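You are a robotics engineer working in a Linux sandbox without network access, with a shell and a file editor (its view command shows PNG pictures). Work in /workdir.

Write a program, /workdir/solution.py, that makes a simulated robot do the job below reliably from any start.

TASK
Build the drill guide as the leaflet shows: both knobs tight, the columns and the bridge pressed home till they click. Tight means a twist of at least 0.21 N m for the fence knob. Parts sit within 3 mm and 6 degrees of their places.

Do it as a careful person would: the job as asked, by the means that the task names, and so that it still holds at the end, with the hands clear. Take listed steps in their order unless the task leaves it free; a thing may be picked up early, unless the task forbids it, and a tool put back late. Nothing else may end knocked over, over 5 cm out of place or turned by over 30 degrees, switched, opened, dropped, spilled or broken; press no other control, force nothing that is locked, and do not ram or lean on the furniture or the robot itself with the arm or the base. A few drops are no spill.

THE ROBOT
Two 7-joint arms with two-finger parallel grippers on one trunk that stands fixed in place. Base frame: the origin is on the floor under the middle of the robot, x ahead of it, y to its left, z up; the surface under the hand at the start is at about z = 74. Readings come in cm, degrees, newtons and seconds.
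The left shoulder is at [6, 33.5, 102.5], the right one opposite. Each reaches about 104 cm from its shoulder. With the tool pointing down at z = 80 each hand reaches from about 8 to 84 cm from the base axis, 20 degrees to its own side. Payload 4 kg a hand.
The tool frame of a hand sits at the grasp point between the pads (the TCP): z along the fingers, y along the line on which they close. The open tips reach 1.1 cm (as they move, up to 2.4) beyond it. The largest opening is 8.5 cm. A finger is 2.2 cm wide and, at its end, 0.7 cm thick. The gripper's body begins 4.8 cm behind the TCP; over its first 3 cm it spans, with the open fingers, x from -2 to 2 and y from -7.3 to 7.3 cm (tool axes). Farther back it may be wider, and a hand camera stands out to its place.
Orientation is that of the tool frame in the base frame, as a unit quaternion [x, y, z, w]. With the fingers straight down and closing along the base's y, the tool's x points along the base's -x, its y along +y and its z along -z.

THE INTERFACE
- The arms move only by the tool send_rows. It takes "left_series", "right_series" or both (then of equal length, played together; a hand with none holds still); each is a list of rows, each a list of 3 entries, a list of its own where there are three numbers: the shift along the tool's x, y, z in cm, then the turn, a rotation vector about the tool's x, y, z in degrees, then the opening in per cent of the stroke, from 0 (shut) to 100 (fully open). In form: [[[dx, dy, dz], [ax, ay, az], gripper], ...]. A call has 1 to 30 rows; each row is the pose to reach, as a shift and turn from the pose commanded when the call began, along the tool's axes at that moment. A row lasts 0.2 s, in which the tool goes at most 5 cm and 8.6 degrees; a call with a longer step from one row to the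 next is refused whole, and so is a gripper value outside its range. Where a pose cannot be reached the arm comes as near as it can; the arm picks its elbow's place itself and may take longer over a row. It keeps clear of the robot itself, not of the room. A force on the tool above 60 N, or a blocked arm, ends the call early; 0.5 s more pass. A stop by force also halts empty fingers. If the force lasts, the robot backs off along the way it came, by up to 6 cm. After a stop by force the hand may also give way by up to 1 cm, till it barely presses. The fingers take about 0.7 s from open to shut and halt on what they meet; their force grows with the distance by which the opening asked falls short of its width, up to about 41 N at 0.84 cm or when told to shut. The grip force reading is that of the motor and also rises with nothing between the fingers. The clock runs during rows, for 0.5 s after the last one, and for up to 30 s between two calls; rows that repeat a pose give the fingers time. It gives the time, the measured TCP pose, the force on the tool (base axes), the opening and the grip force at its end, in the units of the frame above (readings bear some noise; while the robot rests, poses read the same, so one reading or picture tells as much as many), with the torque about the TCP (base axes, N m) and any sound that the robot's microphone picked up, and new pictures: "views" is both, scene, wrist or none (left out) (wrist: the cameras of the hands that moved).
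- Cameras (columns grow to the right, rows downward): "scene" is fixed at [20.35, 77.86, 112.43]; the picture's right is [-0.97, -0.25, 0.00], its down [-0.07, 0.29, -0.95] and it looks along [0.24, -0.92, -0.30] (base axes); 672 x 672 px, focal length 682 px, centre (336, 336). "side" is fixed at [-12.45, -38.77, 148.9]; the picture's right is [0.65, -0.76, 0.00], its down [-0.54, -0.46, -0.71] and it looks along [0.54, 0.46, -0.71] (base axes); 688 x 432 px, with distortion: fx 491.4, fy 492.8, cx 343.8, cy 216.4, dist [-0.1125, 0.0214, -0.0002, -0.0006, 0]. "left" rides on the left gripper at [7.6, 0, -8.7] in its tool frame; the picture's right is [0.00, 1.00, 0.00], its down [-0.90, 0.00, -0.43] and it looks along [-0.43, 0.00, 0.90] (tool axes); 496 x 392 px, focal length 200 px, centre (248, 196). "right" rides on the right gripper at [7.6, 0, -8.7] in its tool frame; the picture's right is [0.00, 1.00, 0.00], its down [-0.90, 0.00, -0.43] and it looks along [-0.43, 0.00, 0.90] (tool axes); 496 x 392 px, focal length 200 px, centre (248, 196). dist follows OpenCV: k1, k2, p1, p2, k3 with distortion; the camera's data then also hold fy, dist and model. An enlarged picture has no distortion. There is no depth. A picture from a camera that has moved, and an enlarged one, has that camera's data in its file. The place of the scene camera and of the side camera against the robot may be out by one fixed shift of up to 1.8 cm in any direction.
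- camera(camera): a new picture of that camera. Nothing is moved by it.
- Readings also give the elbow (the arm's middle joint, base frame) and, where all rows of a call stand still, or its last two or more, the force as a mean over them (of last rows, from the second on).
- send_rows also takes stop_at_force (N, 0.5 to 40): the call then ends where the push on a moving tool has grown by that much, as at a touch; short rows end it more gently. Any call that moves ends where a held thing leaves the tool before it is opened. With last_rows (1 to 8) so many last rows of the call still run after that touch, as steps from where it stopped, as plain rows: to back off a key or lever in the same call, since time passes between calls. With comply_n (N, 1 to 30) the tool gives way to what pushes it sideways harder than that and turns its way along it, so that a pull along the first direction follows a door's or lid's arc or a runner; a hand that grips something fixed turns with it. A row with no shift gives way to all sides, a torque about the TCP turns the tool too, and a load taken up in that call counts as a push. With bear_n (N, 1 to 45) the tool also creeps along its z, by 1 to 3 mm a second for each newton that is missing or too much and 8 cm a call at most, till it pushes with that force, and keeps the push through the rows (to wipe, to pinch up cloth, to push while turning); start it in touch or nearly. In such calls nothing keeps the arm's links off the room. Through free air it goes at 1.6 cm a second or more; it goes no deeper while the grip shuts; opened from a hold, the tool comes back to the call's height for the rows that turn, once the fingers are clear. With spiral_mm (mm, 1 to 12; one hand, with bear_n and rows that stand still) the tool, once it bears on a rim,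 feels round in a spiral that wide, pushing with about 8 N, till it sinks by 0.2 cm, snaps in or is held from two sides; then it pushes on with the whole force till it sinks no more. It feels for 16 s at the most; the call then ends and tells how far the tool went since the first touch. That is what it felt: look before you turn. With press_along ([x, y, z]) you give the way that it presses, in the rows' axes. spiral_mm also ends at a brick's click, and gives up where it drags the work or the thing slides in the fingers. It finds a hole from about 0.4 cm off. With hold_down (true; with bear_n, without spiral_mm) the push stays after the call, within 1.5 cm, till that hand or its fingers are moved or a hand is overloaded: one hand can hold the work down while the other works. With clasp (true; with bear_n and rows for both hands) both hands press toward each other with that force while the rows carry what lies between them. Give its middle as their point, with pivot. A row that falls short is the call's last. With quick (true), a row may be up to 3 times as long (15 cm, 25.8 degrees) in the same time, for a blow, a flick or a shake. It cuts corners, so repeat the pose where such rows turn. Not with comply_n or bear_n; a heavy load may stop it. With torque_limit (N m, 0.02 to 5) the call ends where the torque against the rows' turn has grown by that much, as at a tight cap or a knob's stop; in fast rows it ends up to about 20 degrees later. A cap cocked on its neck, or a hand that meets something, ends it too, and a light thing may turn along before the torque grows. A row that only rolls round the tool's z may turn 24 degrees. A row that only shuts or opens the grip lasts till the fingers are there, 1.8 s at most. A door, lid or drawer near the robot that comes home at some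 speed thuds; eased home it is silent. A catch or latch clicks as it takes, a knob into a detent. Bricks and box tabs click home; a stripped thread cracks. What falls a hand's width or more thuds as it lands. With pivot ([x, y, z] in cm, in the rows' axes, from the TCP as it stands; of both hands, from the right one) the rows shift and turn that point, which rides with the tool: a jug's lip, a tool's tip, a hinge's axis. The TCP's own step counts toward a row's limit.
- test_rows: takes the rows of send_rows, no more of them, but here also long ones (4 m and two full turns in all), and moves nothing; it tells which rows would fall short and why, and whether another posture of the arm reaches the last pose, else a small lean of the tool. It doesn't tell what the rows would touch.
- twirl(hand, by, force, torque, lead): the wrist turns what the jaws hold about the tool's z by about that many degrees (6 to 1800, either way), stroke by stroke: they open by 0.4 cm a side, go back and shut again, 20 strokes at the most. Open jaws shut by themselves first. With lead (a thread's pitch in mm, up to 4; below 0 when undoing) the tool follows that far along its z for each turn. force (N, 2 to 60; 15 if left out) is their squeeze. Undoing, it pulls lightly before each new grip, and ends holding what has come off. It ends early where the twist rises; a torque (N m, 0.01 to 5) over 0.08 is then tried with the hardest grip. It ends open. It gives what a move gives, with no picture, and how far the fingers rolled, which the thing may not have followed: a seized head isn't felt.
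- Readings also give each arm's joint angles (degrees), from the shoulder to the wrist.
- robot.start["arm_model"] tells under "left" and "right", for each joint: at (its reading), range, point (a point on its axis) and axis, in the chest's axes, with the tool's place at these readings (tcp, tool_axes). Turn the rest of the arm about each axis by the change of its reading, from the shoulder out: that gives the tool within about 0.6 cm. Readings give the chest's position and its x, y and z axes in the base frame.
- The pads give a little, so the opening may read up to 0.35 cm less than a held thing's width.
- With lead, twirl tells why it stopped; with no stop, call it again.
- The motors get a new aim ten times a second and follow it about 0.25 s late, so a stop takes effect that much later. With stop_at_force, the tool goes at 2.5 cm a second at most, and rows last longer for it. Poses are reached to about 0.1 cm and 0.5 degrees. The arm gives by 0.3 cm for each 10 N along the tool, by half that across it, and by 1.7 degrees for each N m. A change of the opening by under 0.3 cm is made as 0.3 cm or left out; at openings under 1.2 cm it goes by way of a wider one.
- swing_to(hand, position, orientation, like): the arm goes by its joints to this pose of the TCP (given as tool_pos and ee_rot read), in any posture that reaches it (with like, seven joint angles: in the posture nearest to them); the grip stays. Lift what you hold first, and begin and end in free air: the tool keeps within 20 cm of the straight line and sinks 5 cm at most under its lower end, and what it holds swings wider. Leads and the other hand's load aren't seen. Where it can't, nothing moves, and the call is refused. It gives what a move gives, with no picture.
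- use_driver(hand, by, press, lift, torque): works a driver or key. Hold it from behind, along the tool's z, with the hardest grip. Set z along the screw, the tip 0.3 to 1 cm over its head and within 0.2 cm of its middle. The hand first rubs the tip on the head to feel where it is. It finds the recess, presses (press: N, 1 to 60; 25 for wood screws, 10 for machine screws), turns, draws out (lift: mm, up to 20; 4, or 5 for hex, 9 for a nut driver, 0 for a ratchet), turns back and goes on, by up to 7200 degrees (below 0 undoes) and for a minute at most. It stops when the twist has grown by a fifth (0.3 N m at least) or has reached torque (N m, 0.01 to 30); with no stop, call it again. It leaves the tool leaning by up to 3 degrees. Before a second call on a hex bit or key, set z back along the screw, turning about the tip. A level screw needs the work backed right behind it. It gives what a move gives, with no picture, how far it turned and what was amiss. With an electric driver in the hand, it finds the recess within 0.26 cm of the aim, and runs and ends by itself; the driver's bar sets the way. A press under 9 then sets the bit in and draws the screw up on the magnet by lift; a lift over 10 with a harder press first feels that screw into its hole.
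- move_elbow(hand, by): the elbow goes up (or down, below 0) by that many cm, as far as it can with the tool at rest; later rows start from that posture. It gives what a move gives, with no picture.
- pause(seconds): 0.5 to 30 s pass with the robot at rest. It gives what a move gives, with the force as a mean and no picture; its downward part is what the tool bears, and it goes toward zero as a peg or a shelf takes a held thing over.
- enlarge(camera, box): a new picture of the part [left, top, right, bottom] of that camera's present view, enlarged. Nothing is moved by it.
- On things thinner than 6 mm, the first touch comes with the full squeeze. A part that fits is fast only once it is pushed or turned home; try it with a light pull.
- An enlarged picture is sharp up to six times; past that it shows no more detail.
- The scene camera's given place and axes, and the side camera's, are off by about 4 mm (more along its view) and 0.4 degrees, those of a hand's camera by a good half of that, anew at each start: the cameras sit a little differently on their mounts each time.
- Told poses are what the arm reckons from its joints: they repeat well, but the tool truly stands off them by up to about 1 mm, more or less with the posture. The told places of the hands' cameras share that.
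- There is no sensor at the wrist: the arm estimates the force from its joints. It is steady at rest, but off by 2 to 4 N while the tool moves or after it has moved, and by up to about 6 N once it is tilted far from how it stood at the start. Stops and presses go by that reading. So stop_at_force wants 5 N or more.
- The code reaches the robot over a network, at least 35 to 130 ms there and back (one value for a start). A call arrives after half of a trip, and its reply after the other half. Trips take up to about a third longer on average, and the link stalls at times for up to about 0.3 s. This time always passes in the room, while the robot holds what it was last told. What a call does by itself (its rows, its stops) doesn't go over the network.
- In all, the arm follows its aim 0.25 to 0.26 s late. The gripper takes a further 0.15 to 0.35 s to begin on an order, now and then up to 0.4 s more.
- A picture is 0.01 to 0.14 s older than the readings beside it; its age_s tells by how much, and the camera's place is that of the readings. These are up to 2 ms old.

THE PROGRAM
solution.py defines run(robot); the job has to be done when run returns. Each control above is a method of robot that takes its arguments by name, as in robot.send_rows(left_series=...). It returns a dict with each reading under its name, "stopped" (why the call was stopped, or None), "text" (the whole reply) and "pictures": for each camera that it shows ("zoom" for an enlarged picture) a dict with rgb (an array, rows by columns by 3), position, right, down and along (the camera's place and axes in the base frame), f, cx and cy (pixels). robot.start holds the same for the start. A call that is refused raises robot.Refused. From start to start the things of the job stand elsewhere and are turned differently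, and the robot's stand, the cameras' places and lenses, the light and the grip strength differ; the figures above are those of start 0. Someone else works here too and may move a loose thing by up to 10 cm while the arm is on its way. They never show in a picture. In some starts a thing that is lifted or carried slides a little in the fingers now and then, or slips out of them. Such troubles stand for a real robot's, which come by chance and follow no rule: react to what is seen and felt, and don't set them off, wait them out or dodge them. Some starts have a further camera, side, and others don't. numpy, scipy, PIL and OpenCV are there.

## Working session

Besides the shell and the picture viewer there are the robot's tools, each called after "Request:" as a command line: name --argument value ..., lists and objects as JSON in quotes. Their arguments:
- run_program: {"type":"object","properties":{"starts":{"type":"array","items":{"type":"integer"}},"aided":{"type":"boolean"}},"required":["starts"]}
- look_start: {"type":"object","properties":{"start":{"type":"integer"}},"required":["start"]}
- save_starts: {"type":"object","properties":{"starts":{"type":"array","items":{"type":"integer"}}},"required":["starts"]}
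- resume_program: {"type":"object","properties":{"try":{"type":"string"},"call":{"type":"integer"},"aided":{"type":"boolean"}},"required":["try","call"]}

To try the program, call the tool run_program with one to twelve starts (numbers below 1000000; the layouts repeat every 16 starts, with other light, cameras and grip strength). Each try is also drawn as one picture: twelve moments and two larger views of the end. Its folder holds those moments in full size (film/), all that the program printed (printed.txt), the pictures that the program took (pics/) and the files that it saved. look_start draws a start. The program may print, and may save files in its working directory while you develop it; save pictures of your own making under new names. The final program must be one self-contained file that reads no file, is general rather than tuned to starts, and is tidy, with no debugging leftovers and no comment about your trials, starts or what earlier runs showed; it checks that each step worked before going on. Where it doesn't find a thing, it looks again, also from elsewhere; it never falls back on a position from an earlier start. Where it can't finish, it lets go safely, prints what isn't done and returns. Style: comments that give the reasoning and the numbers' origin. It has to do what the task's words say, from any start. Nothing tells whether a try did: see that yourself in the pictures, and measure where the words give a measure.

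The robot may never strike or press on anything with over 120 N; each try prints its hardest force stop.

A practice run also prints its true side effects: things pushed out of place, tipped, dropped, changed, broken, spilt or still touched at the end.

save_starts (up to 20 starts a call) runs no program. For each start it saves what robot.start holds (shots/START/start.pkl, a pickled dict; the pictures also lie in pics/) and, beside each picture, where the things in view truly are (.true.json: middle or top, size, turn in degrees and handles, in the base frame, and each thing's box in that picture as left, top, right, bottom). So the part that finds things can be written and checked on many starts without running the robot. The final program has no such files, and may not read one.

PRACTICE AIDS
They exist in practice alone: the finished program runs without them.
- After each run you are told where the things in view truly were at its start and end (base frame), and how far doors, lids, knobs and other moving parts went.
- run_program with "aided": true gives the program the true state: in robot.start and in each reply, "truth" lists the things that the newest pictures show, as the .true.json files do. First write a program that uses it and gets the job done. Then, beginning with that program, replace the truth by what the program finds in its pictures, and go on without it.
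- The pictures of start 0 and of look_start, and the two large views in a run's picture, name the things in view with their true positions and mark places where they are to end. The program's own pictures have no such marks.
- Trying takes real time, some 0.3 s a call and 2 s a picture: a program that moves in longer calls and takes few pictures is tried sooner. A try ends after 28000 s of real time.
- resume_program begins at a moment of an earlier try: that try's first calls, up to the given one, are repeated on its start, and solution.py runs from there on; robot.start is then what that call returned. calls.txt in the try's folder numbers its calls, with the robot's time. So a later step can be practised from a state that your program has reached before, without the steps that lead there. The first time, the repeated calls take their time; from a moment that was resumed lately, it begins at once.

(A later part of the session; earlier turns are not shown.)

```bash
cd /workdir/dev; cat c_fit.py
```

```text
# ---------------------------------------------------------------------------
# Pictures, and fitting a shape's edges to them
# ---------------------------------------------------------------------------

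BOARD_RGB = np.array([140, 118, 91], np.float32)  # the board's brown under middling light


class Lens:
    """What is learnt about a camera: the correction to its told pose, and its colour gains."""

    def __init__(self):
        self.mount, self.gains = np.eye(4), np.ones(3, np.float32)


class View:
    """A picture with its camera. `screens` are the (shape, pose) of the own fingers and their load."""

    def __init__(self, picture, lens, screens=()):
        self.rgb, self.lens, self.screens = np.asarray(picture["rgb"]), lens, list(screens)
        u, _, vt = np.linalg.svd(np.stack([picture["right"], picture["down"], picture["along"]], 1))
        self.told = pose(picture["position"], u @ vt)
        self.f, self.middle = picture["f"], np.array([picture["cx"], picture["cy"]]) - 0.5
        self.colour = None, None  # the colour map made last, and what it is of
        # The root evens out contrast between black and bright parts.
        self.tone = cv2.GaussianBlur(np.sqrt(self.rgb.astype(np.float32) + 8), (0, 0), 0.9)

    @property
    def frame(self):
        return self.told @ self.lens.mount

    @property
    def eye(self):
        return self.frame[:3, 3]

    def hues(self):
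        """Brightness, redness and blueness: logarithms against the board's brown, so light and camera drop out."""
        logs = np.log(cv2.GaussianBlur(self.rgb.astype(np.float32), (0, 0), 0.7) / BOARD_RGB + 0.05)
        red, green, blue = np.moveaxis(logs + np.log(self.lens.gains), -1, 0)
        return green, red - green, blue - green

    def project(self, points):
        frame = self.frame
        q = (points - frame[:3, 3]) @ frame[:3, :3]
        return self.middle + self.f * q[..., :2] / np.maximum(q[..., 2:], 0.5)

    def inside(self, pixels, margin=3):
        return ((pixels > margin) & (pixels < np.array(self.rgb.shape[1::-1]) - 1 - margin)).all(-1)

    def scale(self, point):
        """Pixels per cm at a point."""
        return self.f / max((point - self.eye) @ self.frame[:3, 2], 0.5)

    def covered(self, bodies):
        """A mask of the pixels that the bodies take up."""
        mask = np.zeros(self.rgb.shape[:2], np.uint8)
        for shape, T in bodies:
            for corners in shape.corners():
                cv2.fillConvexPoly(mask, cv2.convexHull(np.rint(self.project(apply(T, corners))).astype(np.int32)), 1)
        return mask

    def in_front(self, points, others):
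        """Those of the fingers and the other bodies that lie roughly in line with the points."""
        ways = unit(points - self.eye)
        way = unit(ways.mean(0))
        cone, bodies = np.arccos(min((ways @ way).min(), 1)), []
        for shape, T in self.screens + list(others):
            for piece in shape.pieces():
                ahead = apply(T, piece.centre) - self.eye
                if np.arccos(min(unit(ahead) @ way, 1)) < cone + np.arcsin(min((piece.reach + 0.6) / norm(ahead), 1)):
                    bodies.append((piece, T))
        return bodies

    def shows(self, points, others=()):
        """Which points are in the picture and hidden neither by the fingers nor by the other bodies."""
        keep = self.inside(self.project(points))
        for shape, T in self.in_front(points[keep], others) if keep.any() else ():
            back = inv(T)
            keep[keep] = ~shape.hides(apply(back, points[keep]), apply(back, self.eye), 0.08, 0.25)
        return keep


def sample(image, pixels):
    """The image at pixels (..., n, 2), interpolated."""
    flat = pixels.reshape(-1, pixels.shape[-2], 2).astype(np.float32)
    parts = [cv2.remap(image, flat[i:i + 30000], None, cv2.INTER_LINEAR, borderMode=cv2.BORDER_REPLICATE)
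             for i in range(0, len(flat), 30000)]
    return np.concatenate(parts).reshape(pixels.shape[:-1] + image.shape[2:])


class Edges:
    """The edges of a shape at pose T that a view should show, and the contrast found across each."""

    def __init__(self, shape, T, view, others=None, seat=np.eye(4)):
        points, ways, bored = shape.edges(apply(inv(T @ seat), view.eye))
        points, ways = apply(seat, points), ways @ seat[:3, :3].T
        world = apply(T, points)
        keep = view.inside(view.project(world)) if others is None else view.shows(world, others)
        self.view, self.points, self.ways, self.bored = view, points[keep], ways[keep], bored[keep]

    def scan(self, T, reach):
        """Looks `reach` cm to either side of each edge."""
        view, world = self.view, apply(T, self.points)
        self.pixels = view.project(world)
        along = unit(view.project(world + 0.02 * self.ways @ T[:3, :3].T) - self.pixels)
        self.normals = np.stack([-along[:, 1], along[:, 0]], -1)
        self.span = max(reach * view.scale(world.mean(0)), 2.0)
        self.step = max(0.6, self.span / 14)
        count = int(self.span / self.step)
        offsets = np.arange(-count - 2, count + 3) * self.step
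        line = self.pixels[:, None] + offsets[:, None] * self.normals[:, None]
        # Averaging along the edge quiets the grain and edges that cross it.
        tones = sum(sample(view.tone, line + k * along[:, None]) for k in (-2.0, 0.0, 2.0)) / 3
        slope = norm(tones[:, 2:] - tones[:, :-2]) / min(2 * self.step, 2.4)
        a, b, c = slope[:, :-2], slope[:, 1:-1], slope[:, 2:]
        self.peaks = offsets[2:-2] + self.step * np.clip(0.5 * (a - c) / np.minimum(a - 2 * b + c, -1e-6), -0.5, 0.5)
        self.strength = np.where((b >= a) & (b > c) & (b > 0.07), b / (b + 0.35), 0)

    def match(self, T, reach):
        """Takes for each edge the strongest contrast near it."""
        self.scan(T, reach)
        rows, best = np.arange(len(self.points)), (self.strength * np.exp(-(self.peaks / self.span) ** 2)).argmax(1)
        self.found = self.pixels + self.peaks[rows, best, None] * self.normals
        self.weight = self.strength[rows, best]

    def pulls(self, T):
        """The edges' points, their cm per pixel, and the way in which each moves across itself in the picture."""
        world, frame = apply(T, self.points), self.view.frame
        q = (world - frame[:3, 3]) @ frame[:3, :3]
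        pull = np.column_stack([self.normals, -(self.normals * q[:, :2]).sum(1) / q[:, 2]]) @ frame[:3, :3].T
        return world, q[:, 2] / self.view.f, pull

    def misses(self, T, pivot, reach):
        """How far (cm) each match is off, its weight, and its rate under a shift and a turn about the pivot."""
        world, grain, pull = self.pulls(T)
        miss = ((self.found - self.view.project(world)) * self.normals).sum(1) * grain
        close = np.maximum(0.035, 0.8 * grain)
        self.borne = self.weight * np.exp(-0.5 * (miss / close) ** 2)
        # Neighbouring points err together, so each counts as good to 1 mm only.
        weight = self.weight / (1 + (miss / np.maximum(0.4 * reach, close)) ** 2) ** 2 / 0.1 ** 2
        return miss, weight, rates(world, pull, pivot)

    def votes(self, T, pivot, steps, reach, tolerance):
        """For each of many small steps of the pose, the contrast on which the edges then lie."""
        self.scan(T, reach)
        world, grain, pull = self.pulls(T)
        count = self.peaks.shape[1]
        apart = (np.arange(count) - np.arange(count)[:, None]) * self.step * grain.mean()
        spread = (self.strength[:, None] * np.exp(-0.5 * (apart / max(tolerance, grain.mean())) ** 2)).max(-1)
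        at = np.rint(rates(world, pull, pivot) @ steps.T / (grain[:, None] * self.step)).astype(int) + count // 2
        return np.take_along_axis(np.pad(spread, ((0, 0), (1, 1))), np.clip(at + 1, 0, count + 1), 1).sum(0)


def rates(points, pulls, pivot):
    return np.hstack([pulls, np.radians(np.cross(points - pivot, pulls))])


def nudged(T, step, pivot):
    """T turned about the pivot by step[3:] and moved by step[:3]."""
    R = rot(step[3:])
    return pose(pivot + step[:3] + R @ (T[:3, 3] - pivot), R @ T[:3, :3])


class Guide:
    """The base with the parts that sit on it, to be fitted as one shape."""

    def __init__(self, built):
        self.members, self.skin = [(BASE, np.eye(4))] + built, BASE.shape.skin


def edges_in(shape, T, views, others=None):
    if isinstance(shape, Guide):
        bodies = [(kind.shape, T @ seat) for kind, seat in shape.members]
        edges = [Edges(kind.shape, T, view, list(others or ()) + bodies[:k] + bodies[k + 1:], seat) for view in views
                 for k, (kind, seat) in enumerate(shape.members) if kind is not SPRING]  # a coil has no clean edge
    else:
        edges = [Edges(shape, T, view, others) for view in views]
    return [e for e in edges if len(e.points) > 5]


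def support(edges):
    """The share of the edges that the pictures bear out. Bores tell which way a part lies, so they count more."""
    borne, bored = (np.concatenate([getattr(e, name) for e in edges]) for name in ("borne", "bored"))
    return float(np.average(borne, weights=np.where(bored, max(1, min(5, 0.4 / max(bored.mean(), 0.01))), 1)))


SCATTER = np.vstack([np.zeros(6), np.random.default_rng(0).uniform(-1, 1, (600, 6))])


def settle(shape, T, views, slack, others=None, axes=np.eye(3)):
    """The pose within the slack whose edges find most contrast, and how much. It keeps a fit off wrong edges."""
    points = shape.skin()[0]
    edges = edges_in(shape, T, views, others)
    if not edges:
        return T, 0.0
    for share in (1.0, 0.45):
        steps = (SCATTER * np.array(slack) * share) @ np.kron(np.eye(2), axes.T)
        pivot = apply(T, points.mean(0))
        reach = share * (max(slack[:3]) + np.radians(max(slack[3:])) * norm(np.ptp(points, axis=0)) / 2) + 0.1
        votes = sum(e.votes(T, pivot, steps, reach, reach / 7) for e in edges) / sum(len(e.points) for e in edges)
        best = (votes * (1 - 0.03 * norm(SCATTER))).argmax()
        T = nudged(T, steps[best], pivot)
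    return T, votes[best]


def fit_pose(shape, T, views, slack, others=(), axes=np.eye(3), reaches=(0.25, 0.15, 0.1, 0.07), prior=None):
    """Moves T till the shape's edges lie on those in the views.

    slack: how far T (or the prior) may be out, in cm along and degrees about the three `axes`.
    Gives the pose and its support.
    """
    centre = shape.skin()[0].mean(0)
    prior = T if prior is None else prior
    basis = np.kron(np.eye(2), axes)
    stiffness = basis @ np.diag(1 / np.maximum(slack, 1e-3) ** 2) @ basis.T
    for round_, reach in enumerate(reaches):
        if round_ % 2 == 0:
            edges = edges_in(shape, T, views, others)
        if not edges:
            return prior, 0.0
        for e in edges:
            e.match(T, reach)
        for _ in range(3):
            pivot, H = apply(T, centre), stiffness.copy()
            g = stiffness @ np.append(apply(prior, centre) - pivot, rotvec(prior[:3, :3] @ T[:3, :3].T))
            for e in edges:
                miss, weight, J = e.misses(T, pivot, reach)
                H += J.T @ (J * weight[:, None])
                g += J.T @ (weight * miss)
            T = nudged(T, np.linalg.solve(H, g), pivot)
    return T, support(edges)


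def calibrate(views, T, height_slack):
    """Finds the base's pose together with the cameras' true seats, from views of it from several sides."""
    height = T[2, 3]
    lenses = list(dict.fromkeys(view.lens for view in views))
    # The base lies level; a hand camera sits some 3 mm and 0.3 degrees off its told place.
    stiffness = 1 / np.array([9, 9, height_slack, 0.01, 0.01, 9] + [0.3] * 6 * len(lenses)) ** 2
    for reach in (0.7, 0.5, 0.35, 0.25, 0.15, 0.1, 0.07):
        edges = edges_in(BASE.shape, T, views, ())
        for e in edges:
            e.match(T, reach)
        for _ in range(3):
            off = [(T[2, 3] - height) * UP, rotvec(T[:3, :3]) * [1, 1, 0]]
            off += [v for lens in lenses for v in (lens.mount[:3, 3], rotvec(lens.mount[:3, :3]))]
            H, g = np.diag(stiffness), -stiffness * np.concatenate(off)
            for e in edges:
                miss, weight, on_base = e.misses(T, T[:3, 3], reach)
                J, first = np.zeros((len(miss), len(g))), 6 + 6 * lenses.index(e.view.lens)
                world, _, pull = e.pulls(T)
                J[:, :6] = on_base
                J[:, first:first + 6] = -rates(world, pull, e.view.eye) @ np.kron(np.eye(2), e.view.frame[:3, :3])
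                H += J.T @ (J * weight[:, None])
                g += J.T @ (weight * miss)
            step = np.linalg.solve(H, g).reshape(-1, 6)
            T = nudged(T, step[0], T[:3, 3])
            for lens, change in zip(lenses, step[1:]):
                lens.mount = lens.mount @ pose(change[:3], rot(change[3:]))
    return T, support(edges)
```

```bash
cd /workdir/dev; cat d_find.py
```

```text
# ---------------------------------------------------------------------------
# Maps of the bench, and finding things on it
# ---------------------------------------------------------------------------

PLAIN = 0.42  # parts score 0.35 to 0.8 in the pictures, and other things under 0.3


class Grid:
    """Square cells over a piece of the bench; maps on it are indexed [y, x]."""

    def __init__(self, low, high, step):
        self.low, self.step = np.array(low[:2], float), step
        self.size = tuple(int(n) + 1 for n in (np.array(high[:2]) - self.low) / step)

    def points(self):
        x, y = np.meshgrid(*(self.low[k] + self.step * np.arange(self.size[k]) for k in (0, 1)))
        return np.stack([x, y, 0 * x], -1)

    def cells(self, points):
        """Indices into a flattened map."""
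        x, y = (np.clip((points[..., k] - self.low[k]) / self.step + 0.5, 0, self.size[k] - 1).astype(np.int32)
                for k in (0, 1))
        return y * self.size[0] + x

    def heights(self, bodies, floor):
        """The floor raised to the top of the bodies; each prism counts as flat-topped and solid below."""
        out = np.broadcast_to(floor, self.size[::-1]).astype(np.float32)
        for shape, T in bodies:
            for corners in shape.corners():
                points = apply(T, corners)
                outline = cv2.convexHull(np.rint(16 * (points[:, :2] - self.low) / self.step).astype(np.int32))
                mask = cv2.fillConvexPoly(np.zeros(out.shape, np.uint8), outline, 1, shift=4) > 0
                out[mask] = np.maximum(out[mask], points[:, 2].max())
        return out


def disc_kernel(radius):
    return cv2.getStructuringElement(cv2.MORPH_ELLIPSE, (2 * int(round(radius)) + 1,) * 2)


def ramp(value, zero, one):
    return np.clip((value - zero) / (one - zero), 0, 1)


def colour_map(view, colour):
    key = colour, tuple(view.lens.gains)
    if view.colour[1] != key:
        view.colour = classify(view, colour).astype(np.float32), key
    return view.colour[0]


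def classify(view, colour):
    """How much each pixel looks like a colour, 0 to 1.

    The bounds lie between what the parts read and what their backgrounds (board, grey table, wood) read.
    """
    light, red, blue = view.hues()
    if colour == "bright":
        return ramp(light, -0.5, 1.0)
    if colour == "ridge":  # a line lighter than both its sides
        return ramp(light - cv2.morphologyEx(light, cv2.MORPH_OPEN, disc_kernel(view.f / 40)), 0.05, 0.3)
    if colour == "teal":
        return ramp(red, -0.24, -0.36) * ramp(blue, 0.43, 0.33)
    if colour == "blue":
        return ramp(blue, 0.33, 0.43)
    if colour == "red":
        return ramp(red + 0.6 * np.minimum(blue, 0), 0.17, 0.35)
    if colour == "brass":
        return ramp(-blue - 1.2 * np.maximum(red, 0), 0.15, 0.45)
    if colour == "board":
        return ramp(np.hypot(red, blue), 0.17, 0.1) * ramp(abs(light + 0.2), 0.8, 0.5)
    # Grey lies at red -0.135, blue 0.2.
    grey = ramp(0.2 * blue - 0.135 * red, 0.015, 0.04) * ramp(red, -0.36, -0.26) * ramp(blue, 0.46, 0.36)
    if colour == "black":  # the camera's lamp turns black tops grey
        return np.maximum(ramp(light, -0.8, -1.2), grey * ramp(light, 0.28, 0.0))
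    if colour == "white":
        return grey * ramp(light, 0.1, 0.45)
    rough = cv2.GaussianBlur(abs(light - cv2.GaussianBlur(light, (0, 0), 2)), (0, 0), 3)
    if colour == "coil":
        return cv2.GaussianBlur(grey, (0, 0), 2) * ramp(rough, 0.03, 0.1)
    return ramp(rough, 0.005, 0.04)  # steel mirrors its surroundings and shows only as streaks


def overlay(views, colour, grid, levels, known=()):
    """How much the views agree that each cell on each level has the colour. Known bodies are left out."""
    total = np.zeros((len(levels),) + grid.size[::-1] + (2,), np.float32)
    cells = (grid.points()[..., :2] - grid.low) / grid.step
    for view in views:
        free = np.float32(1) - cv2.dilate(view.covered(view.screens + list(known)), disc_kernel(2))
        blur = 0.3 * grid.step * view.f / max(view.eye[2] - levels[0], 5)
        layers = cv2.GaussianBlur(np.dstack([colour_map(view, colour) * free, free]), (0, 0), max(blur, 0.5))
        K = np.array([[view.f, 0, view.middle[0]], [0, view.f, view.middle[1]], [0, 0, 1]]) @ inv(view.frame)[:3]
        for i, z in enumerate(levels):
            H = K @ [[grid.step, 0, grid.low[0]], [0, grid.step, grid.low[1]], [0, 0, z], [0, 0, 1]]
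            ahead = cells @ H[2, :2] + H[2, 2] > 1
            seen = cv2.warpPerspective(layers, H, grid.size, flags=cv2.INTER_LINEAR | cv2.WARP_INVERSE_MAP)
            total[i] += seen * ahead[..., None]
    return total[..., 0] / (total[..., 1] + 0.2)


def patches(mask, grid, least):
    """The points (x, y) of each connected patch of a map that covers `least` square cm, largest first."""
    labels, _ = ndimage.label(mask)
    sizes = np.bincount(labels[mask], minlength=1) * grid.step ** 2
    return [grid.points()[labels == k][:, :2].astype(np.float32) for k in np.argsort(-sizes) if sizes[k] > least]


def rectangle(points, z):
    """The pose and half sizes of the least rectangle round points, turned by under 45 degrees."""
    centre, size, turn = cv2.minAreaRect(points)
    quarters = round(turn / 90)
    return pose([*centre, z], rot_z(turn - 90 * quarters)), np.roll(size, quarters) / 2


def best_match(image, grid, points, signs, spots, yaws):
    """The level pose, of those at the spots, in which the points cover most of a map; and how much."""
    merits = np.array([image.ravel()[grid.cells(spots[:, None] + points @ rot_z(yaw).T)] @ signs for yaw in yaws])
    turn, spot = np.unravel_index(merits.argmax(), merits.shape)
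    return pose(spots[spot], rot_z(yaws[turn])), merits.max() / len(points)


def attitudes(kind):
    """The turns in which a part may lie, so close together that its ends are at most 0.5 cm from one of them."""
    step = min(30.0, np.degrees(1.0 / kind.radius))
    rests = list(kind.rests)
    if kind.round and kind.radius < 2.5:  # short round parts also lean on the board's edge
        rests += [rot([0, tilt, 0]) for tilt in ((40, 65) if kind.reversible else (35, 65, 115, 145))]
    turns = []
    for R in rests:
        span = 360 * (np.hypot(R[0, 2], R[1, 2]) if kind.round else 1)
        turns += [rot_z(yaw) @ R for yaw in np.linspace(0, 360, int(span / step) + 1, endpoint=False)]
    return turns


def spread(points, count):
    return points[np.random.default_rng(0).permutation(len(points))[:count]]


def likeness(kind, T, views, others):
    """How well the part's colour fills its outline and ends there, 0 to 1.

    A scrap of a part fits almost anywhere, so it counts less unless a good share of it is in sight.
    """
    points, normals, painted = kind.shape.skin()
    painted = painted & (normals @ T[2, :3] > kind.least_upward)
    points, normals = apply(T, points[painted]), normals[painted] @ T[:3, :3].T
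    fill, spill, seen = [], [0.0], 0.0
    for view in views:
        facing = spread(points[(unit(view.eye - points) * normals).sum(1) > 0.3], 80)
        shown = view.shows(facing, others)
        if shown.sum() > 5:
            facing, seen = facing[shown], seen + shown.mean()
            colour, outline = colour_map(view, kind.colour), view.covered([(kind.shape, T)])
            apart = cv2.distanceTransform(1 - outline, cv2.DIST_L2, 3) / view.scale(facing[0])
            beside = (apart > 0.15) & (apart < 0.6) & (view.covered(view.in_front(points, others)) == 0)
            fill += list(sample(colour, view.project(facing)[None])[0])
            spill += list(spread(colour[beside], len(facing)))
    return np.mean(fill) * ((1 - np.mean(spill)) * min(seen / min(0.55 * len(views), 2.0), 1)) ** 2 if fill else 0.0


def refit(kind, T, views, others, shift=0.5, rise=0.3, turn=14.0):
    """Fits a part from a guess, and scores it from 0 to 1 by both edges and colour."""
    turn = min(turn, np.degrees(1.2 * shift / kind.radius))
    slack = (shift, shift, rise, turn, turn, turn)
    T, _ = settle(kind.shape, T, views, slack, others)
    return scored(kind, T, views, others, slack)


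def scored(kind, T, views, others, slack):
    T, borne = fit_pose(kind.shape, T, views, slack, others)
    return Part(kind, T, borne * np.sqrt(likeness(kind, T, views, others) if kind is not COLUMN else 0.6))


class Part:
    def __init__(self, kind, T, score=1.0):
        self.kind, self.T, self.score = kind, T, score

    @property
    def body(self):
        return self.kind.shape, self.T

    @property
    def middle(self):
        return apply(self.T, self.kind.middle)

    def overlaps(self, other):
        mine = spread(apply(self.T, self.kind.shape.skin()[0]), 200)
        return (other.kind.shape.distance(apply(inv(other.T), mine), False) < 0.05).mean() > 0.15


class Bench:
    """Where everything is: the base with what is built on it, the loose parts, and what stands round them."""

    def __init__(self, table):
        self.grid = Grid((12, -70), (95, 70), 0.15)
        self.table = table
        self.floor = np.full(self.grid.size[::-1], table + BOARD_THICK, np.float32)  # table and board
        self.clutter = np.zeros_like(self.floor)  # heights of the things that are no part of the job
        self.base = self.board = None
        self.fixed, self.loose = [], []
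        self.built = []  # (kind, pose in the base's frame)

    def bodies(self, without=()):
        guide = [] if self.base is None else [(BASE, np.eye(4))] + self.built
        return (self.fixed + [(kind.shape, self.base @ seat) for kind, seat in guide]
                + [part.body for part in self.loose if part not in without])

    def heights(self, without=()):
        return self.grid.heights(self.bodies(without), np.maximum(self.floor, self.clutter))

    def guesses(self, kind, views, grid, others):
        """Yields, place by place and best first, poses in which the part would fill a patch of its colour."""
        floor, rise = self.floor.min(), 0.6
        levels = floor + rise * np.arange(int((kind.height + 5) / rise))
        alike = [k.shape for k in [BASE] + sum(FAMILIES, []) if k.colour == kind.colour]
        volume = overlay(views, kind.colour, grid, levels, [body for body in others if body[0] in alike])

        def coloured(points):
            level = np.clip((points[..., 2] - floor) / rise + 0.5, 0, len(volume) - 1).astype(np.int32)
            return volume.ravel()[level * volume[0].size + grid.cells(points)].mean(-1)

        skin, normals, painted = kind.shape.skin()
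        hint = cv2.dilate(volume.max(0), disc_kernel(min(kind.radius / 2, 2) / grid.step))
        every = 1 if kind.radius < 3 else 2
        spots = grid.points()[::every, ::every][hint[::every, ::every] > 0.4]
        tall = self.grid.heights([body for body in others if body[0] is TUB], self.clutter)
        spots = spots[tall.ravel()[self.grid.cells(spots)] < floor + 3]
        if not len(spots):
            return
        grounds, turns = (self.floor, self.grid.heights(others, self.floor)), np.array(attitudes(kind))
        merits, heights = np.zeros((2, len(turns), 2, len(spots)), np.float32)
        for R, merit, height in zip(turns, merits, heights):
            points, facing = (skin - kind.middle) @ R.T, normals @ R[2]
            inner = spread(points[painted & (facing > kind.least_upward)], 24)
            under = spread(points[facing < -0.3], 30)
            # Just outside the outline the colour should be gone; this tells a part from a wide patch.
            outer = points + 0.8 * unit((normals @ R.T) * [1, 1, 0])
            clear = kind.shape.distance(outer @ R + kind.middle, False) > 0.6
            outer = spread(outer[painted & (abs(facing) < 0.8) & clear], 24)
            # It lies on the bare floor (or in its holder), or else on top of something low.
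            cells = self.grid.cells(spots[:, None] + under)
            height[:] = [(ground.ravel()[cells] - under[:, 2]).max(1) for ground in grounds]
            height[:] = np.maximum(height, floor - points[:, 2].min())
            for k, used in enumerate([slice(None), abs(height[1] - height[0] - 1.4) < 1.1]):
                at = (spots + np.outer(height[k], UP))[used, None]
                merit[k, used] = coloured(at + inner) - coloured(at + outer) - 0.1 * k
        # At each place: for every way of lying the best turn, and the best that faces the other way.
        best = merits.max((0, 1))
        tilts, heading = np.round(tilt_of(turns) / 5), turns[:, :2, 2 if kind.round else 0]
        while best.max() > max(0.1, 0.3 * merits.max()):
            here = np.flatnonzero(norm(spots - spots[best.argmax()]) < 1 + 0.6 * min(kind.radius, 2.5))
            poses, place, least = [], merits[..., here], 0.5 * best.max()
            for tilt in np.unique(tilts):
                left = tilts == tilt
                while left.any() and place[left].max() > least:
                    turn, k, spot = np.unravel_index((place * left[:, None, None]).argmax(), place.shape)
                    at = spots[here[spot]] + heights[turn, k, here[spot]] * UP
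                    poses.append(pose(at - turns[turn] @ kind.middle, turns[turn]))
                    left &= heading @ heading[turn] < -0.01
            yield poses
            best[norm(spots - spots[best.argmax()]) < min(kind.radius, 2.5) + 0.6] = 0

    def search(self, kind, views, grid, wanted=1, likely=()):
        """The places on the grid where the views might show such a part, best first.

        It goes from the likely poses on to ever fainter patches, till the wanted number fit beyond doubt.
        """
        others, found, places = self.bodies(), [], []
        batches = itertools.chain([likely], self.guesses(kind, views, grid, others))
        for poses in itertools.islice(batches, 6 + 4 * wanted):
            fits = [refit(kind, T, views, others) for T in poses]
            found += fits + [self.polished(part, views, others)
                             for part in sorted(fits, key=lambda p: -p.score)[:1] if part.score > 0.1]
            places = []
            for part in sorted(found, key=lambda p: -p.score):
                if not any(part.overlaps(other) for other in places):
                    places.append(part)
            if sum(part.score > (0.25 if kind is COLUMN and poses is likely else PLAIN) for part in places) >= wanted:
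                break
        return places

    def polished(self, part, views, others):
        """The best of a fit, the same laid flat on the floor, and their twins that have nearly the same outline."""
        kind, best = part.kind, part
        for twin in kind.twins:
            tries = [refit(kind, part.T @ twin, views, others, 0.25, 0.25, 8.0)]
            tries.append(scored(kind, part.T @ twin, views, others, (0.2, 0.2, 0.2, 3, 3, 3)))
            T = part.T @ twin
            if min(tilt_of(T), 180 - tilt_of(T)) < 30:
                T = nudged(T, np.append([0, 0, 0], rotvec(rot_between(T[:3, 2], np.sign(T[2, 2]) * UP))), part.middle)
                points = apply(T, kind.shape.skin()[0])
                gap = (points[:, 2] - self.floor.ravel()[self.grid.cells(points)]).min()
                tries.append(scored(kind, shifted(T, -gap * UP), views, others, (0.3, 0.3, 0.05, 0.5, 0.5, 3)))
                tries[-1].score *= 1.15  # most things lie flat
            best = max([best] + tries, key=lambda p: p.score)
        return best

    def find_base(self, views):
        """Seeks the base all over the bench. Tells how well the best place fits."""
        before, self.base = self.base, None
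        found = self.search(BASE, views, Grid((25, -35), (75, 35), 0.3))
        if not found:
            self.base = before
            return 0.0
        self.base = pose(np.append(found[0].T[:2, 3], self.floor.max()), rot_z(yaw_of(found[0].T)))
        return found[0].score

    def find_board(self, views):
        grid = Grid(self.base[:2, 3] - [35, 45], self.base[:2, 3] + [35, 45], 0.3)
        brown = (overlay(views, "board", grid, [self.base[2, 3]])[0] > 0.45).astype(np.uint8)
        brown = cv2.morphologyEx(brown, cv2.MORPH_OPEN, disc_kernel(4))  # drops the table's wooden edge
        for points in patches(brown > 0, grid, 700)[:1]:
            T = rectangle(points, self.base[2, 3])[0] @ pose([-BOARD.solids[0].centre[0], 0, 0])
            slack = (1.5, 1.5, 0.01, 0.01, 0.01, 2.0)
            whole = Shape(BOARD.solids + FIXTURES.solids, step=0.4)
            self.board, borne = fit_pose(whole, settle(whole, T, views, slack)[0], views, slack)
            self.table = self.board[2, 3] - BOARD_THICK
            self.floor = self.grid.heights([(BOARD, self.board)], self.table)
            self.fixed = [(FIXTURES, self.board)]
            return borne
        return 0.0

    def find_clutter(self, views):
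        """The leaflet behind the board, and the laundry and its tub at the sides."""
        grid = Grid(self.board[:2, 3] - [25, 62], self.board[:2, 3] + [50, 62], 0.25)
        # The leaflet's foot is a straight step from grey to white on the table; from there it leans back.
        strip = np.array([(x, y, 0) for x in (-2, -1, -0.3, 0.5, 1.2, 2) for y in range(-15, 16)])
        spots = apply(self.board, [(x, 0, 0) for x in np.arange(16.5, 40, 0.25)])
        foot, _ = best_match(overlay(views, "bright", grid, [self.table])[0], grid, strip, np.sign(strip[:, 0]),
                                spots, np.arange(-20, 21, 1.0))
        behind = apply(inv(foot), self.grid.points())[..., 0]
        self.clutter = np.where(behind > 0, self.table + np.minimum(LEAFLET_SLOPE * behind + 0.3, LEAFLET_HEIGHT), 0)
        # Shirts lie piled with things on top, or heaped in a tub whose rim is a sharp outline at its height.
        rims = overlay(views, "ridge", grid, [self.table + TUB.solids[0].z1])[0]
        wall, outward = TUB.solids[0].outline(1.0)
        rim, signs = np.vstack([wall + k * outward for k in (0.1, 1.15, -0.95)]), np.repeat([2, -1, -1], len(wall))
        heaps = []
        for points in patches(overlay(views, "blue", grid, [self.table + 3.5])[0] > 0.6, grid, 60):
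            T, half = rectangle(points, self.table)
            spots = Grid(T[:2, 3] - 6, T[:2, 3] + 6, 0.3).points().reshape(-1, 3) + self.table * UP
            tub, _ = best_match(rims, grid, rim, signs, spots, np.arange(-9, 10, 1.5))
            slack = (0.6, 0.6, 0.01, 0.01, 0.01, 1.5)
            tub, borne = fit_pose(TUB_WITH_LIP, settle(TUB_WITH_LIP, tub, views, slack)[0], views, slack)
            if borne > 0.3:
                self.fixed.append((TUB, tub))
                heaps.append((TUB_HEAP, tub))
            else:
                heaps.append((Shape([Prism(0, 0, *(half - inset), 0, top) for inset, top in PILE_STEPS]), T))
        self.clutter = self.grid.heights(heaps, self.clutter)

    def find_parts(self, kinds, views, rejected=()):
        """Adds the parts of these kinds that are missing from the list; look-alikes are sought together."""
        grid = Grid(self.board[:2, 3] - [24, 38], self.board[:2, 3] + [33, 42], 0.3)
        found = []
        for kind in kinds:
            racked = [self.board @ pose(at) for at in COLUMN_RACK if kind is COLUMN]
            found += self.search(kind, views, grid, sum(map(self.missing, kinds)), racked) if self.missing(kind) else []
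        for part in sorted(found, key=lambda p: -p.score):
            taken = self.loose + [p for p in rejected if p.kind is part.kind]
            if self.missing(part.kind) and part.score > 0.12 and not any(part.overlaps(p) for p in taken):
                self.loose.append(part)

    def missing(self, kind):
        return kind.count - sum(p.kind is kind for p in self.loose) - sum(k is kind for k, _ in self.built)
```

```bash
cd /workdir/dev; cat e_arm.py
```

```text
# ---------------------------------------------------------------------------
# The arms
# ---------------------------------------------------------------------------

DOWN = np.diag([-1.0, 1.0, -1.0])  # the tool pointing down and closing along y
# The hand camera in the tool's frame, as the robot's description gives it (columns: right, down, along).
CAMERA = pose([7.6, 0, -8.7], np.array([[0, 1, 0], [-0.902, 0, -0.4314], [-0.4314, 0, 0.902]]).T)
FOCAL, PICTURE = 200.0, np.array([496, 392])
STROKE = 8.5
UPPER_ARM, FOREARM, WRIST = 42.1, 31.45, 30.95  # from the joints' points in robot.start["arm_model"]


def tip_of(width):
    """How far the finger tips reach past the TCP: 2.4 nearly shut and 1.1 open, as they swing on links."""
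    return 2.4 - 5.7 * (1 - np.sqrt(1 - ((width / 2 - 0.6) / 5.7) ** 2))


def finger_boxes(width, gap):
    """The fingers in the tool's frame, as pictures show them, swept from a width to `gap` more on each side."""
    tip, inner, outer = tip_of(width), width / 2, width / 2 + gap
    spans = [(1.1, inner, outer + 0.75, tip - 3.75, tip),  # pad: half thickness, from and to in y, from and to in z
             (0.8, inner, outer + 1.35, tip - 3.9, tip - 0.65),  # its back
             (1.4, inner + 0.1, outer + 1.3, tip - 6.2, tip - 3.8),  # its joint
             (1.8, inner + 0.1, outer + 1.2, -7, tip - 6.1),  # inner link
             (0.85, outer, outer + 3.3, tip - 6.2, tip - 4.3),  # knuckle
             (0.6, outer, min(outer + 4.8, 7.3), -9, tip - 6)]  # outer link
    return [box(-half, half, s * y0, s * y1, z0, z1) for half, y0, y1, z0, z1 in spans for s in (-1, 1)]


# Behind the fingers: palm, hinges, plug, camera and its bracket, a second module, the wrist.
HAND_BODY = [box(-1.25, 1.25, -4.3, 4.3, -10.3, -4.8), box(-2, 2, -3, 3, -8.7, -6.8),
             box(-5.4, -2.9, -1.4, 1.4, -12, -8.3), box(6.4, 9.9, -1.3, 1.3, -11.6, -8.3),
             box(3.7, 7, -1, 1, -12.5, -10.2), box(3, 7, -4.6, 4.6, -16.2, -13.7),
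             disc(7.7, -22, -10.1), disc(9.5, -36, -22)]


def lattice(prisms, step):
    """Points on the prisms' surfaces, with their corners."""
    points = []
    for s in prisms:
        half = s.core + s.radius
        spans = [(s.centre[k] - half[k], s.centre[k] + half[k]) for k in (0, 1)] + [(s.z0, s.z1)]
        axes = [np.linspace(a, b, int(np.ceil((b - a) / (step * (2 if s.radius else 1)))) + 1) for a, b in spans]
        p = np.array(list(itertools.product(*axes)))
        p = p[((p == p.min(0)) | (p == p.max(0))).any(1)]
        if s.radius:
            p[:, :2] *= np.minimum(1, s.radius / np.maximum(norm(p[:, :2]), 0.1))[:, None]
        points.append(p)
    return np.vstack(points)


BODY_POINTS = lattice(HAND_BODY, 1.3)


@functools.lru_cache(None)
def finger_points(width, gap):
    boxes = finger_boxes(width, gap)
    return np.vstack([lattice([b], 0.6 if k < 4 else 1.0) for k, b in enumerate(boxes)])


@functools.lru_cache(None)
def gripper(width):
    """What of the gripper stands in its camera's view."""
    return Shape(finger_boxes(width, 0) + HAND_BODY[:2])


class Trouble(Exception):
    """A step did not go as planned; the text says what was seen or felt."""


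def aimed(lean, spin):
    """The tool's rotation when it is spun about its axis and then leant (a level rotation vector)."""
    return rot(lean) @ rot_z(spin) @ DOWN


def lean_and_spin(R):
    leant = rot_between(-UP, R[:, 2])
    return rotvec(leant), yaw_of(leant.T @ R @ DOWN)


def leg(a, b, winding=0, step=3.5, turn=8.0):
    """Poses after a up to b, a row apart, with `winding` extra turns about the tool's axis."""
    (lean_a, spin_a), (lean_b, spin_b) = lean_and_spin(a[:3, :3]), lean_and_spin(b[:3, :3])
    spin = wrap(spin_b - spin_a) + 360 * winding
    shift = b[:3, 3] - a[:3, 3]
    count = int(max(norm(shift) / step, np.hypot(spin, norm(lean_b - lean_a)) / turn)) + 1
    while True:
        part = np.arange(count + 1)[:, None] / count
        turns = aimed(lean_a + part * (lean_b - lean_a), spin_a + part[:, 0] * spin)
        if norm(rotvec(np.swapaxes(turns[:-1], 1, 2) @ turns[1:])).max() <= turn:
            return list(pose(a[:3, 3] + part * shift, turns)[1:])
        count += 1


class Rig:
    """The robot and its latest readings."""

    def __init__(self, robot):
        self.robot, self.reading = robot, dict(robot.start)
        self.clicks = 0

    def call(self, name, **arguments):
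        try:
            reply = getattr(self.robot, name)(**arguments)
        except self.robot.Refused as reason:
            raise Trouble(f"the robot refused a move ({reason})") from reason
        self.reading.update(reply)
        self.clicks += sum(line.count("snap") + line.count("click")
                           for line in reply["text"].splitlines() if line.startswith("heard"))
        return reply


class Hand:
    """One arm with its gripper and camera."""

    def __init__(self, rig, name):
        self.rig, self.name, self.side = rig, name, 1 if name == "left" else -1
        model = rig.reading["arm_model"][name]
        self.shoulder = np.add(rig.reading["chest position"], np.array(model["point"][1]) @ rig.reading["chest axes"])
        self.aim = self.pose()  # the pose last commanded, from which the next rows count
        self.opening = STROKE
        self.lens = Lens()
        self.rest = pose([45, 50 * self.side, 102], aimed([0, 0, 0], 110 * self.side))  # clear of the board
        self.held = None  # a Part, with its pose in the tool's frame
        self.held_width, self.source = 0.0, None  # the opening on it, and the pose from which it was taken

    def read(self, what):
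        return np.array(self.rig.reading[f"{self.name}_{what}"], float)

    def pose(self):
        return pose(self.read("tool_pos"), Rotation.from_quat(self.read("ee_rot")).as_matrix())

    def width(self):
        return float(self.read("gripper_width"))

    # -- what the arm can reach

    def elbow_circle(self, tools):
        """The wrist, and the centre and two radii (up, outward) of the circle on which the elbow lies."""
        wrist = tools[..., :3, 3] - WRIST * tools[..., :3, 2]
        reach, way = norm(wrist - self.shoulder)[..., None], unit(wrist - self.shoulder)
        along = (UPPER_ARM ** 2 - FOREARM ** 2 + reach ** 2) / (2 * reach)
        radius = np.sqrt(np.maximum(UPPER_ARM ** 2 - along ** 2, 1e-3))
        return (wrist, self.shoulder + along * way,
                radius * unit(UP - way * way[..., 2:]), radius * unit(np.cross(UP, way)) * self.side)

    def swivel(self):
        """How far the elbow now stands outward from its highest place."""
        _, centre, up, out = self.elbow_circle(self.pose())
        arm = self.read("elbow") - centre
        return np.degrees(np.arctan2(arm @ out, arm @ up))

    def joints(self, tools, swivel):
        """Joints 4 to 7 (elbow and wrist), the ones that come to their ends over a table."""
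        wrist, centre, up, out = self.elbow_circle(tools)
        elbow = centre + up * np.cos(np.radians(swivel)) + out * np.sin(np.radians(swivel))
        upper, fore, z = unit(elbow - self.shoulder), unit(wrist - elbow), tools[..., :3, 2]
        hinge, knuckle = unit(np.cross(upper, fore)), unit(np.cross(fore, z))
        return (angle_about(upper, fore, hinge), angle_about(hinge, knuckle, fore) * self.side,
                angle_about(fore, z, knuckle), angle_about(knuckle, -tools[..., :3, 1], z) * self.side)

    def leeway(self, tools):
        """Degrees to spare at the tightest joint. The arm picks its own elbow, so two places are tried."""
        wrist, centre, up, _ = self.elbow_circle(tools)
        # The shoulder is singular where the upper arm stands upright, so that has to lean forward.
        forward = (unit(centre + up - self.shoulder) * unit((wrist - self.shoulder) * [1, 1, 0])).sum(-1)
        spare = 2 * (np.degrees(np.arcsin(forward)) - 4)
        for swivel in (5, 30):
            j4, j5, j6, j7 = self.joints(tools, swivel)
            # The ends are 145, 175, 117 and 175; a stretched elbow or wrist is singular. By swinging
            # its elbow the arm gains some 45 degrees of roll, so the last joint never quite rules a pose out.
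            spare = np.minimum.reduce([spare, 140 - j4, j4 - 18, 160 - abs(j5), 113 - j6, j6 - 20, (190 - abs(j7)) / 4])
        return spare

    def turning_leg(self, a, b):
        """A leg from a to b that winds the way which keeps the last joint off its ends."""
        def roll(path):
            j7 = self.joints(np.array([self.pose(), a] + path), 15)[3]
            return abs(np.unwrap(np.append(self.read("joint angles")[6], j7), period=360)[-1])
        return min((leg(a, b, winding) for winding in (0, -1, 1)), key=roll)

    # -- moving

    def play(self, poses, openings=None, **options):
        """Sends poses as rows. Tells whether they all ran."""
        openings = [self.opening] * len(poses) if openings is None else openings
        for first in range(0, len(poses), 30):
            steps = inv(self.aim) @ np.array(poses[first:first + 30])
            rows = [[T[:3, 3].tolist(), rotvec(T[:3, :3]).tolist(), float(np.clip(100 * w / STROKE, 0, 100))]
                    for T, w in zip(steps, openings[first:])]
            reply = self.rig.call("send_rows", **{f"{self.name}_series": rows}, **options)
            self.aim, self.opening = poses[first + len(rows) - 1], openings[first + len(rows) - 1]
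            cut = bool(reply["stopped"]) or "out of reach" in reply["text"]
            if cut or "bear_n" in options:
                self.aim = self.pose()
            if cut:
                return False
        return True

    def fly(self, poses, openings=None):
        """Plays poses through free air and makes sure that the tool got there."""
        arrived = self.play(poses + poses[-1:], openings and openings + openings[-1:])
        self.check_hold()
        if not arrived:
            raise Trouble(f"the {self.name} hand stopped on its way ({self.rig.reading['stopped'] or 'out of reach'})")
        # After a press the robot's own aim differs from ours; in free air the tool's pose shows it.
        if not near(self.pose(), self.aim, 0.25, 1.2):
            self.aim = self.pose()
            self.play(leg(self.aim, poses[-1]) + poses[-1:])

    def is_wound(self):
        """Whether the upper arm has passed through upright: the shoulder is then inside out and near its ends."""
        _, tilt, twist = self.read("joint angles")[:3]
        return tilt < 0 or abs(twist) > 120

    def unwind(self):
        """Swings the arm into its plain posture, the tool ending where it is."""
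        self.rig.call("swing_to", hand=self.name, position=self.aim[:3, 3].tolist(), like=[0, 20, 0, 90, 0, 70, 45],
                      orientation=Rotation.from_matrix(self.aim[:3, :3]).as_quat().tolist())
        self.aim = self.pose()

    def go(self, goal):
        self.fly(leg(self.aim, goal))

    def feel(self, goal, step=0.3, force=6.0):
        """Goes slowly toward the goal. Tells whether it got there without a touch.

        The force reading may jump in free air, so a touch counts once it has come twice at the same place.
        """
        stop = np.full(3, np.inf)
        for _ in range(4):
            arrived = self.play(leg(self.aim, goal, step=step, turn=2.0), stop_at_force=force)
            self.check_hold()
            if arrived or norm(self.aim[:3, 3] - stop) < 0.12:
                break
            stop = self.aim[:3, 3]
        return arrived

    def press(self, force, **options):
        """Pushes along the tool for two seconds."""
        self.play([self.aim] * 10, bear_n=force, **options)

    def has_lost(self):
        return self.held is not None and self.width() < self.held_width - 0.6

    def check_hold(self):
        if self.has_lost():
            raise Trouble(f"the {self.held.kind.name} has left the fingers")

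    def jaws(self, opening):
        self.play([self.aim], [opening])

    # -- looking

    def view(self, picture):
        return View(picture, self.lens, [(gripper(round(self.width(), 1)), self.pose())])

    def snap(self, box):
        return self.view(self.rig.call("enlarge", camera=self.name, box=[int(v) for v in box])["pictures"]["zoom"])

    def look(self, points):
        """A picture enlarged on the given points."""
        q = apply(inv(self.pose() @ CAMERA @ self.lens.mount), points)
        pixels = np.clip(PICTURE / 2 + FOCAL * q[:, :2] / np.maximum(q[:, 2:], 1), 0, PICTURE)
        low, high = pixels.min(0), pixels.max(0)
        size = PICTURE * np.clip(((high - low) / PICTURE).max(), 1 / 6, 1)  # no more detail past six times
        corner = np.clip((low + high - size) / 2, 0, PICTURE - size)
        return self.snap(np.append(corner, corner + size))


def viewpoint(eye, target, spin):
    """The tool's pose that has the camera at `eye` and the target in the part clear of the fingers."""
    R = aimed(rotvec(rot_between(-UP, unit(target - eye))), spin)
    return pose(eye - R @ CAMERA[:3, 3], R)


def around(points, margin):
    """The points, spread by a margin every way."""
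    return (np.reshape(points, (-1, 1, 3)) + margin * np.vstack([np.eye(3), -np.eye(3)])).reshape(-1, 3)
```

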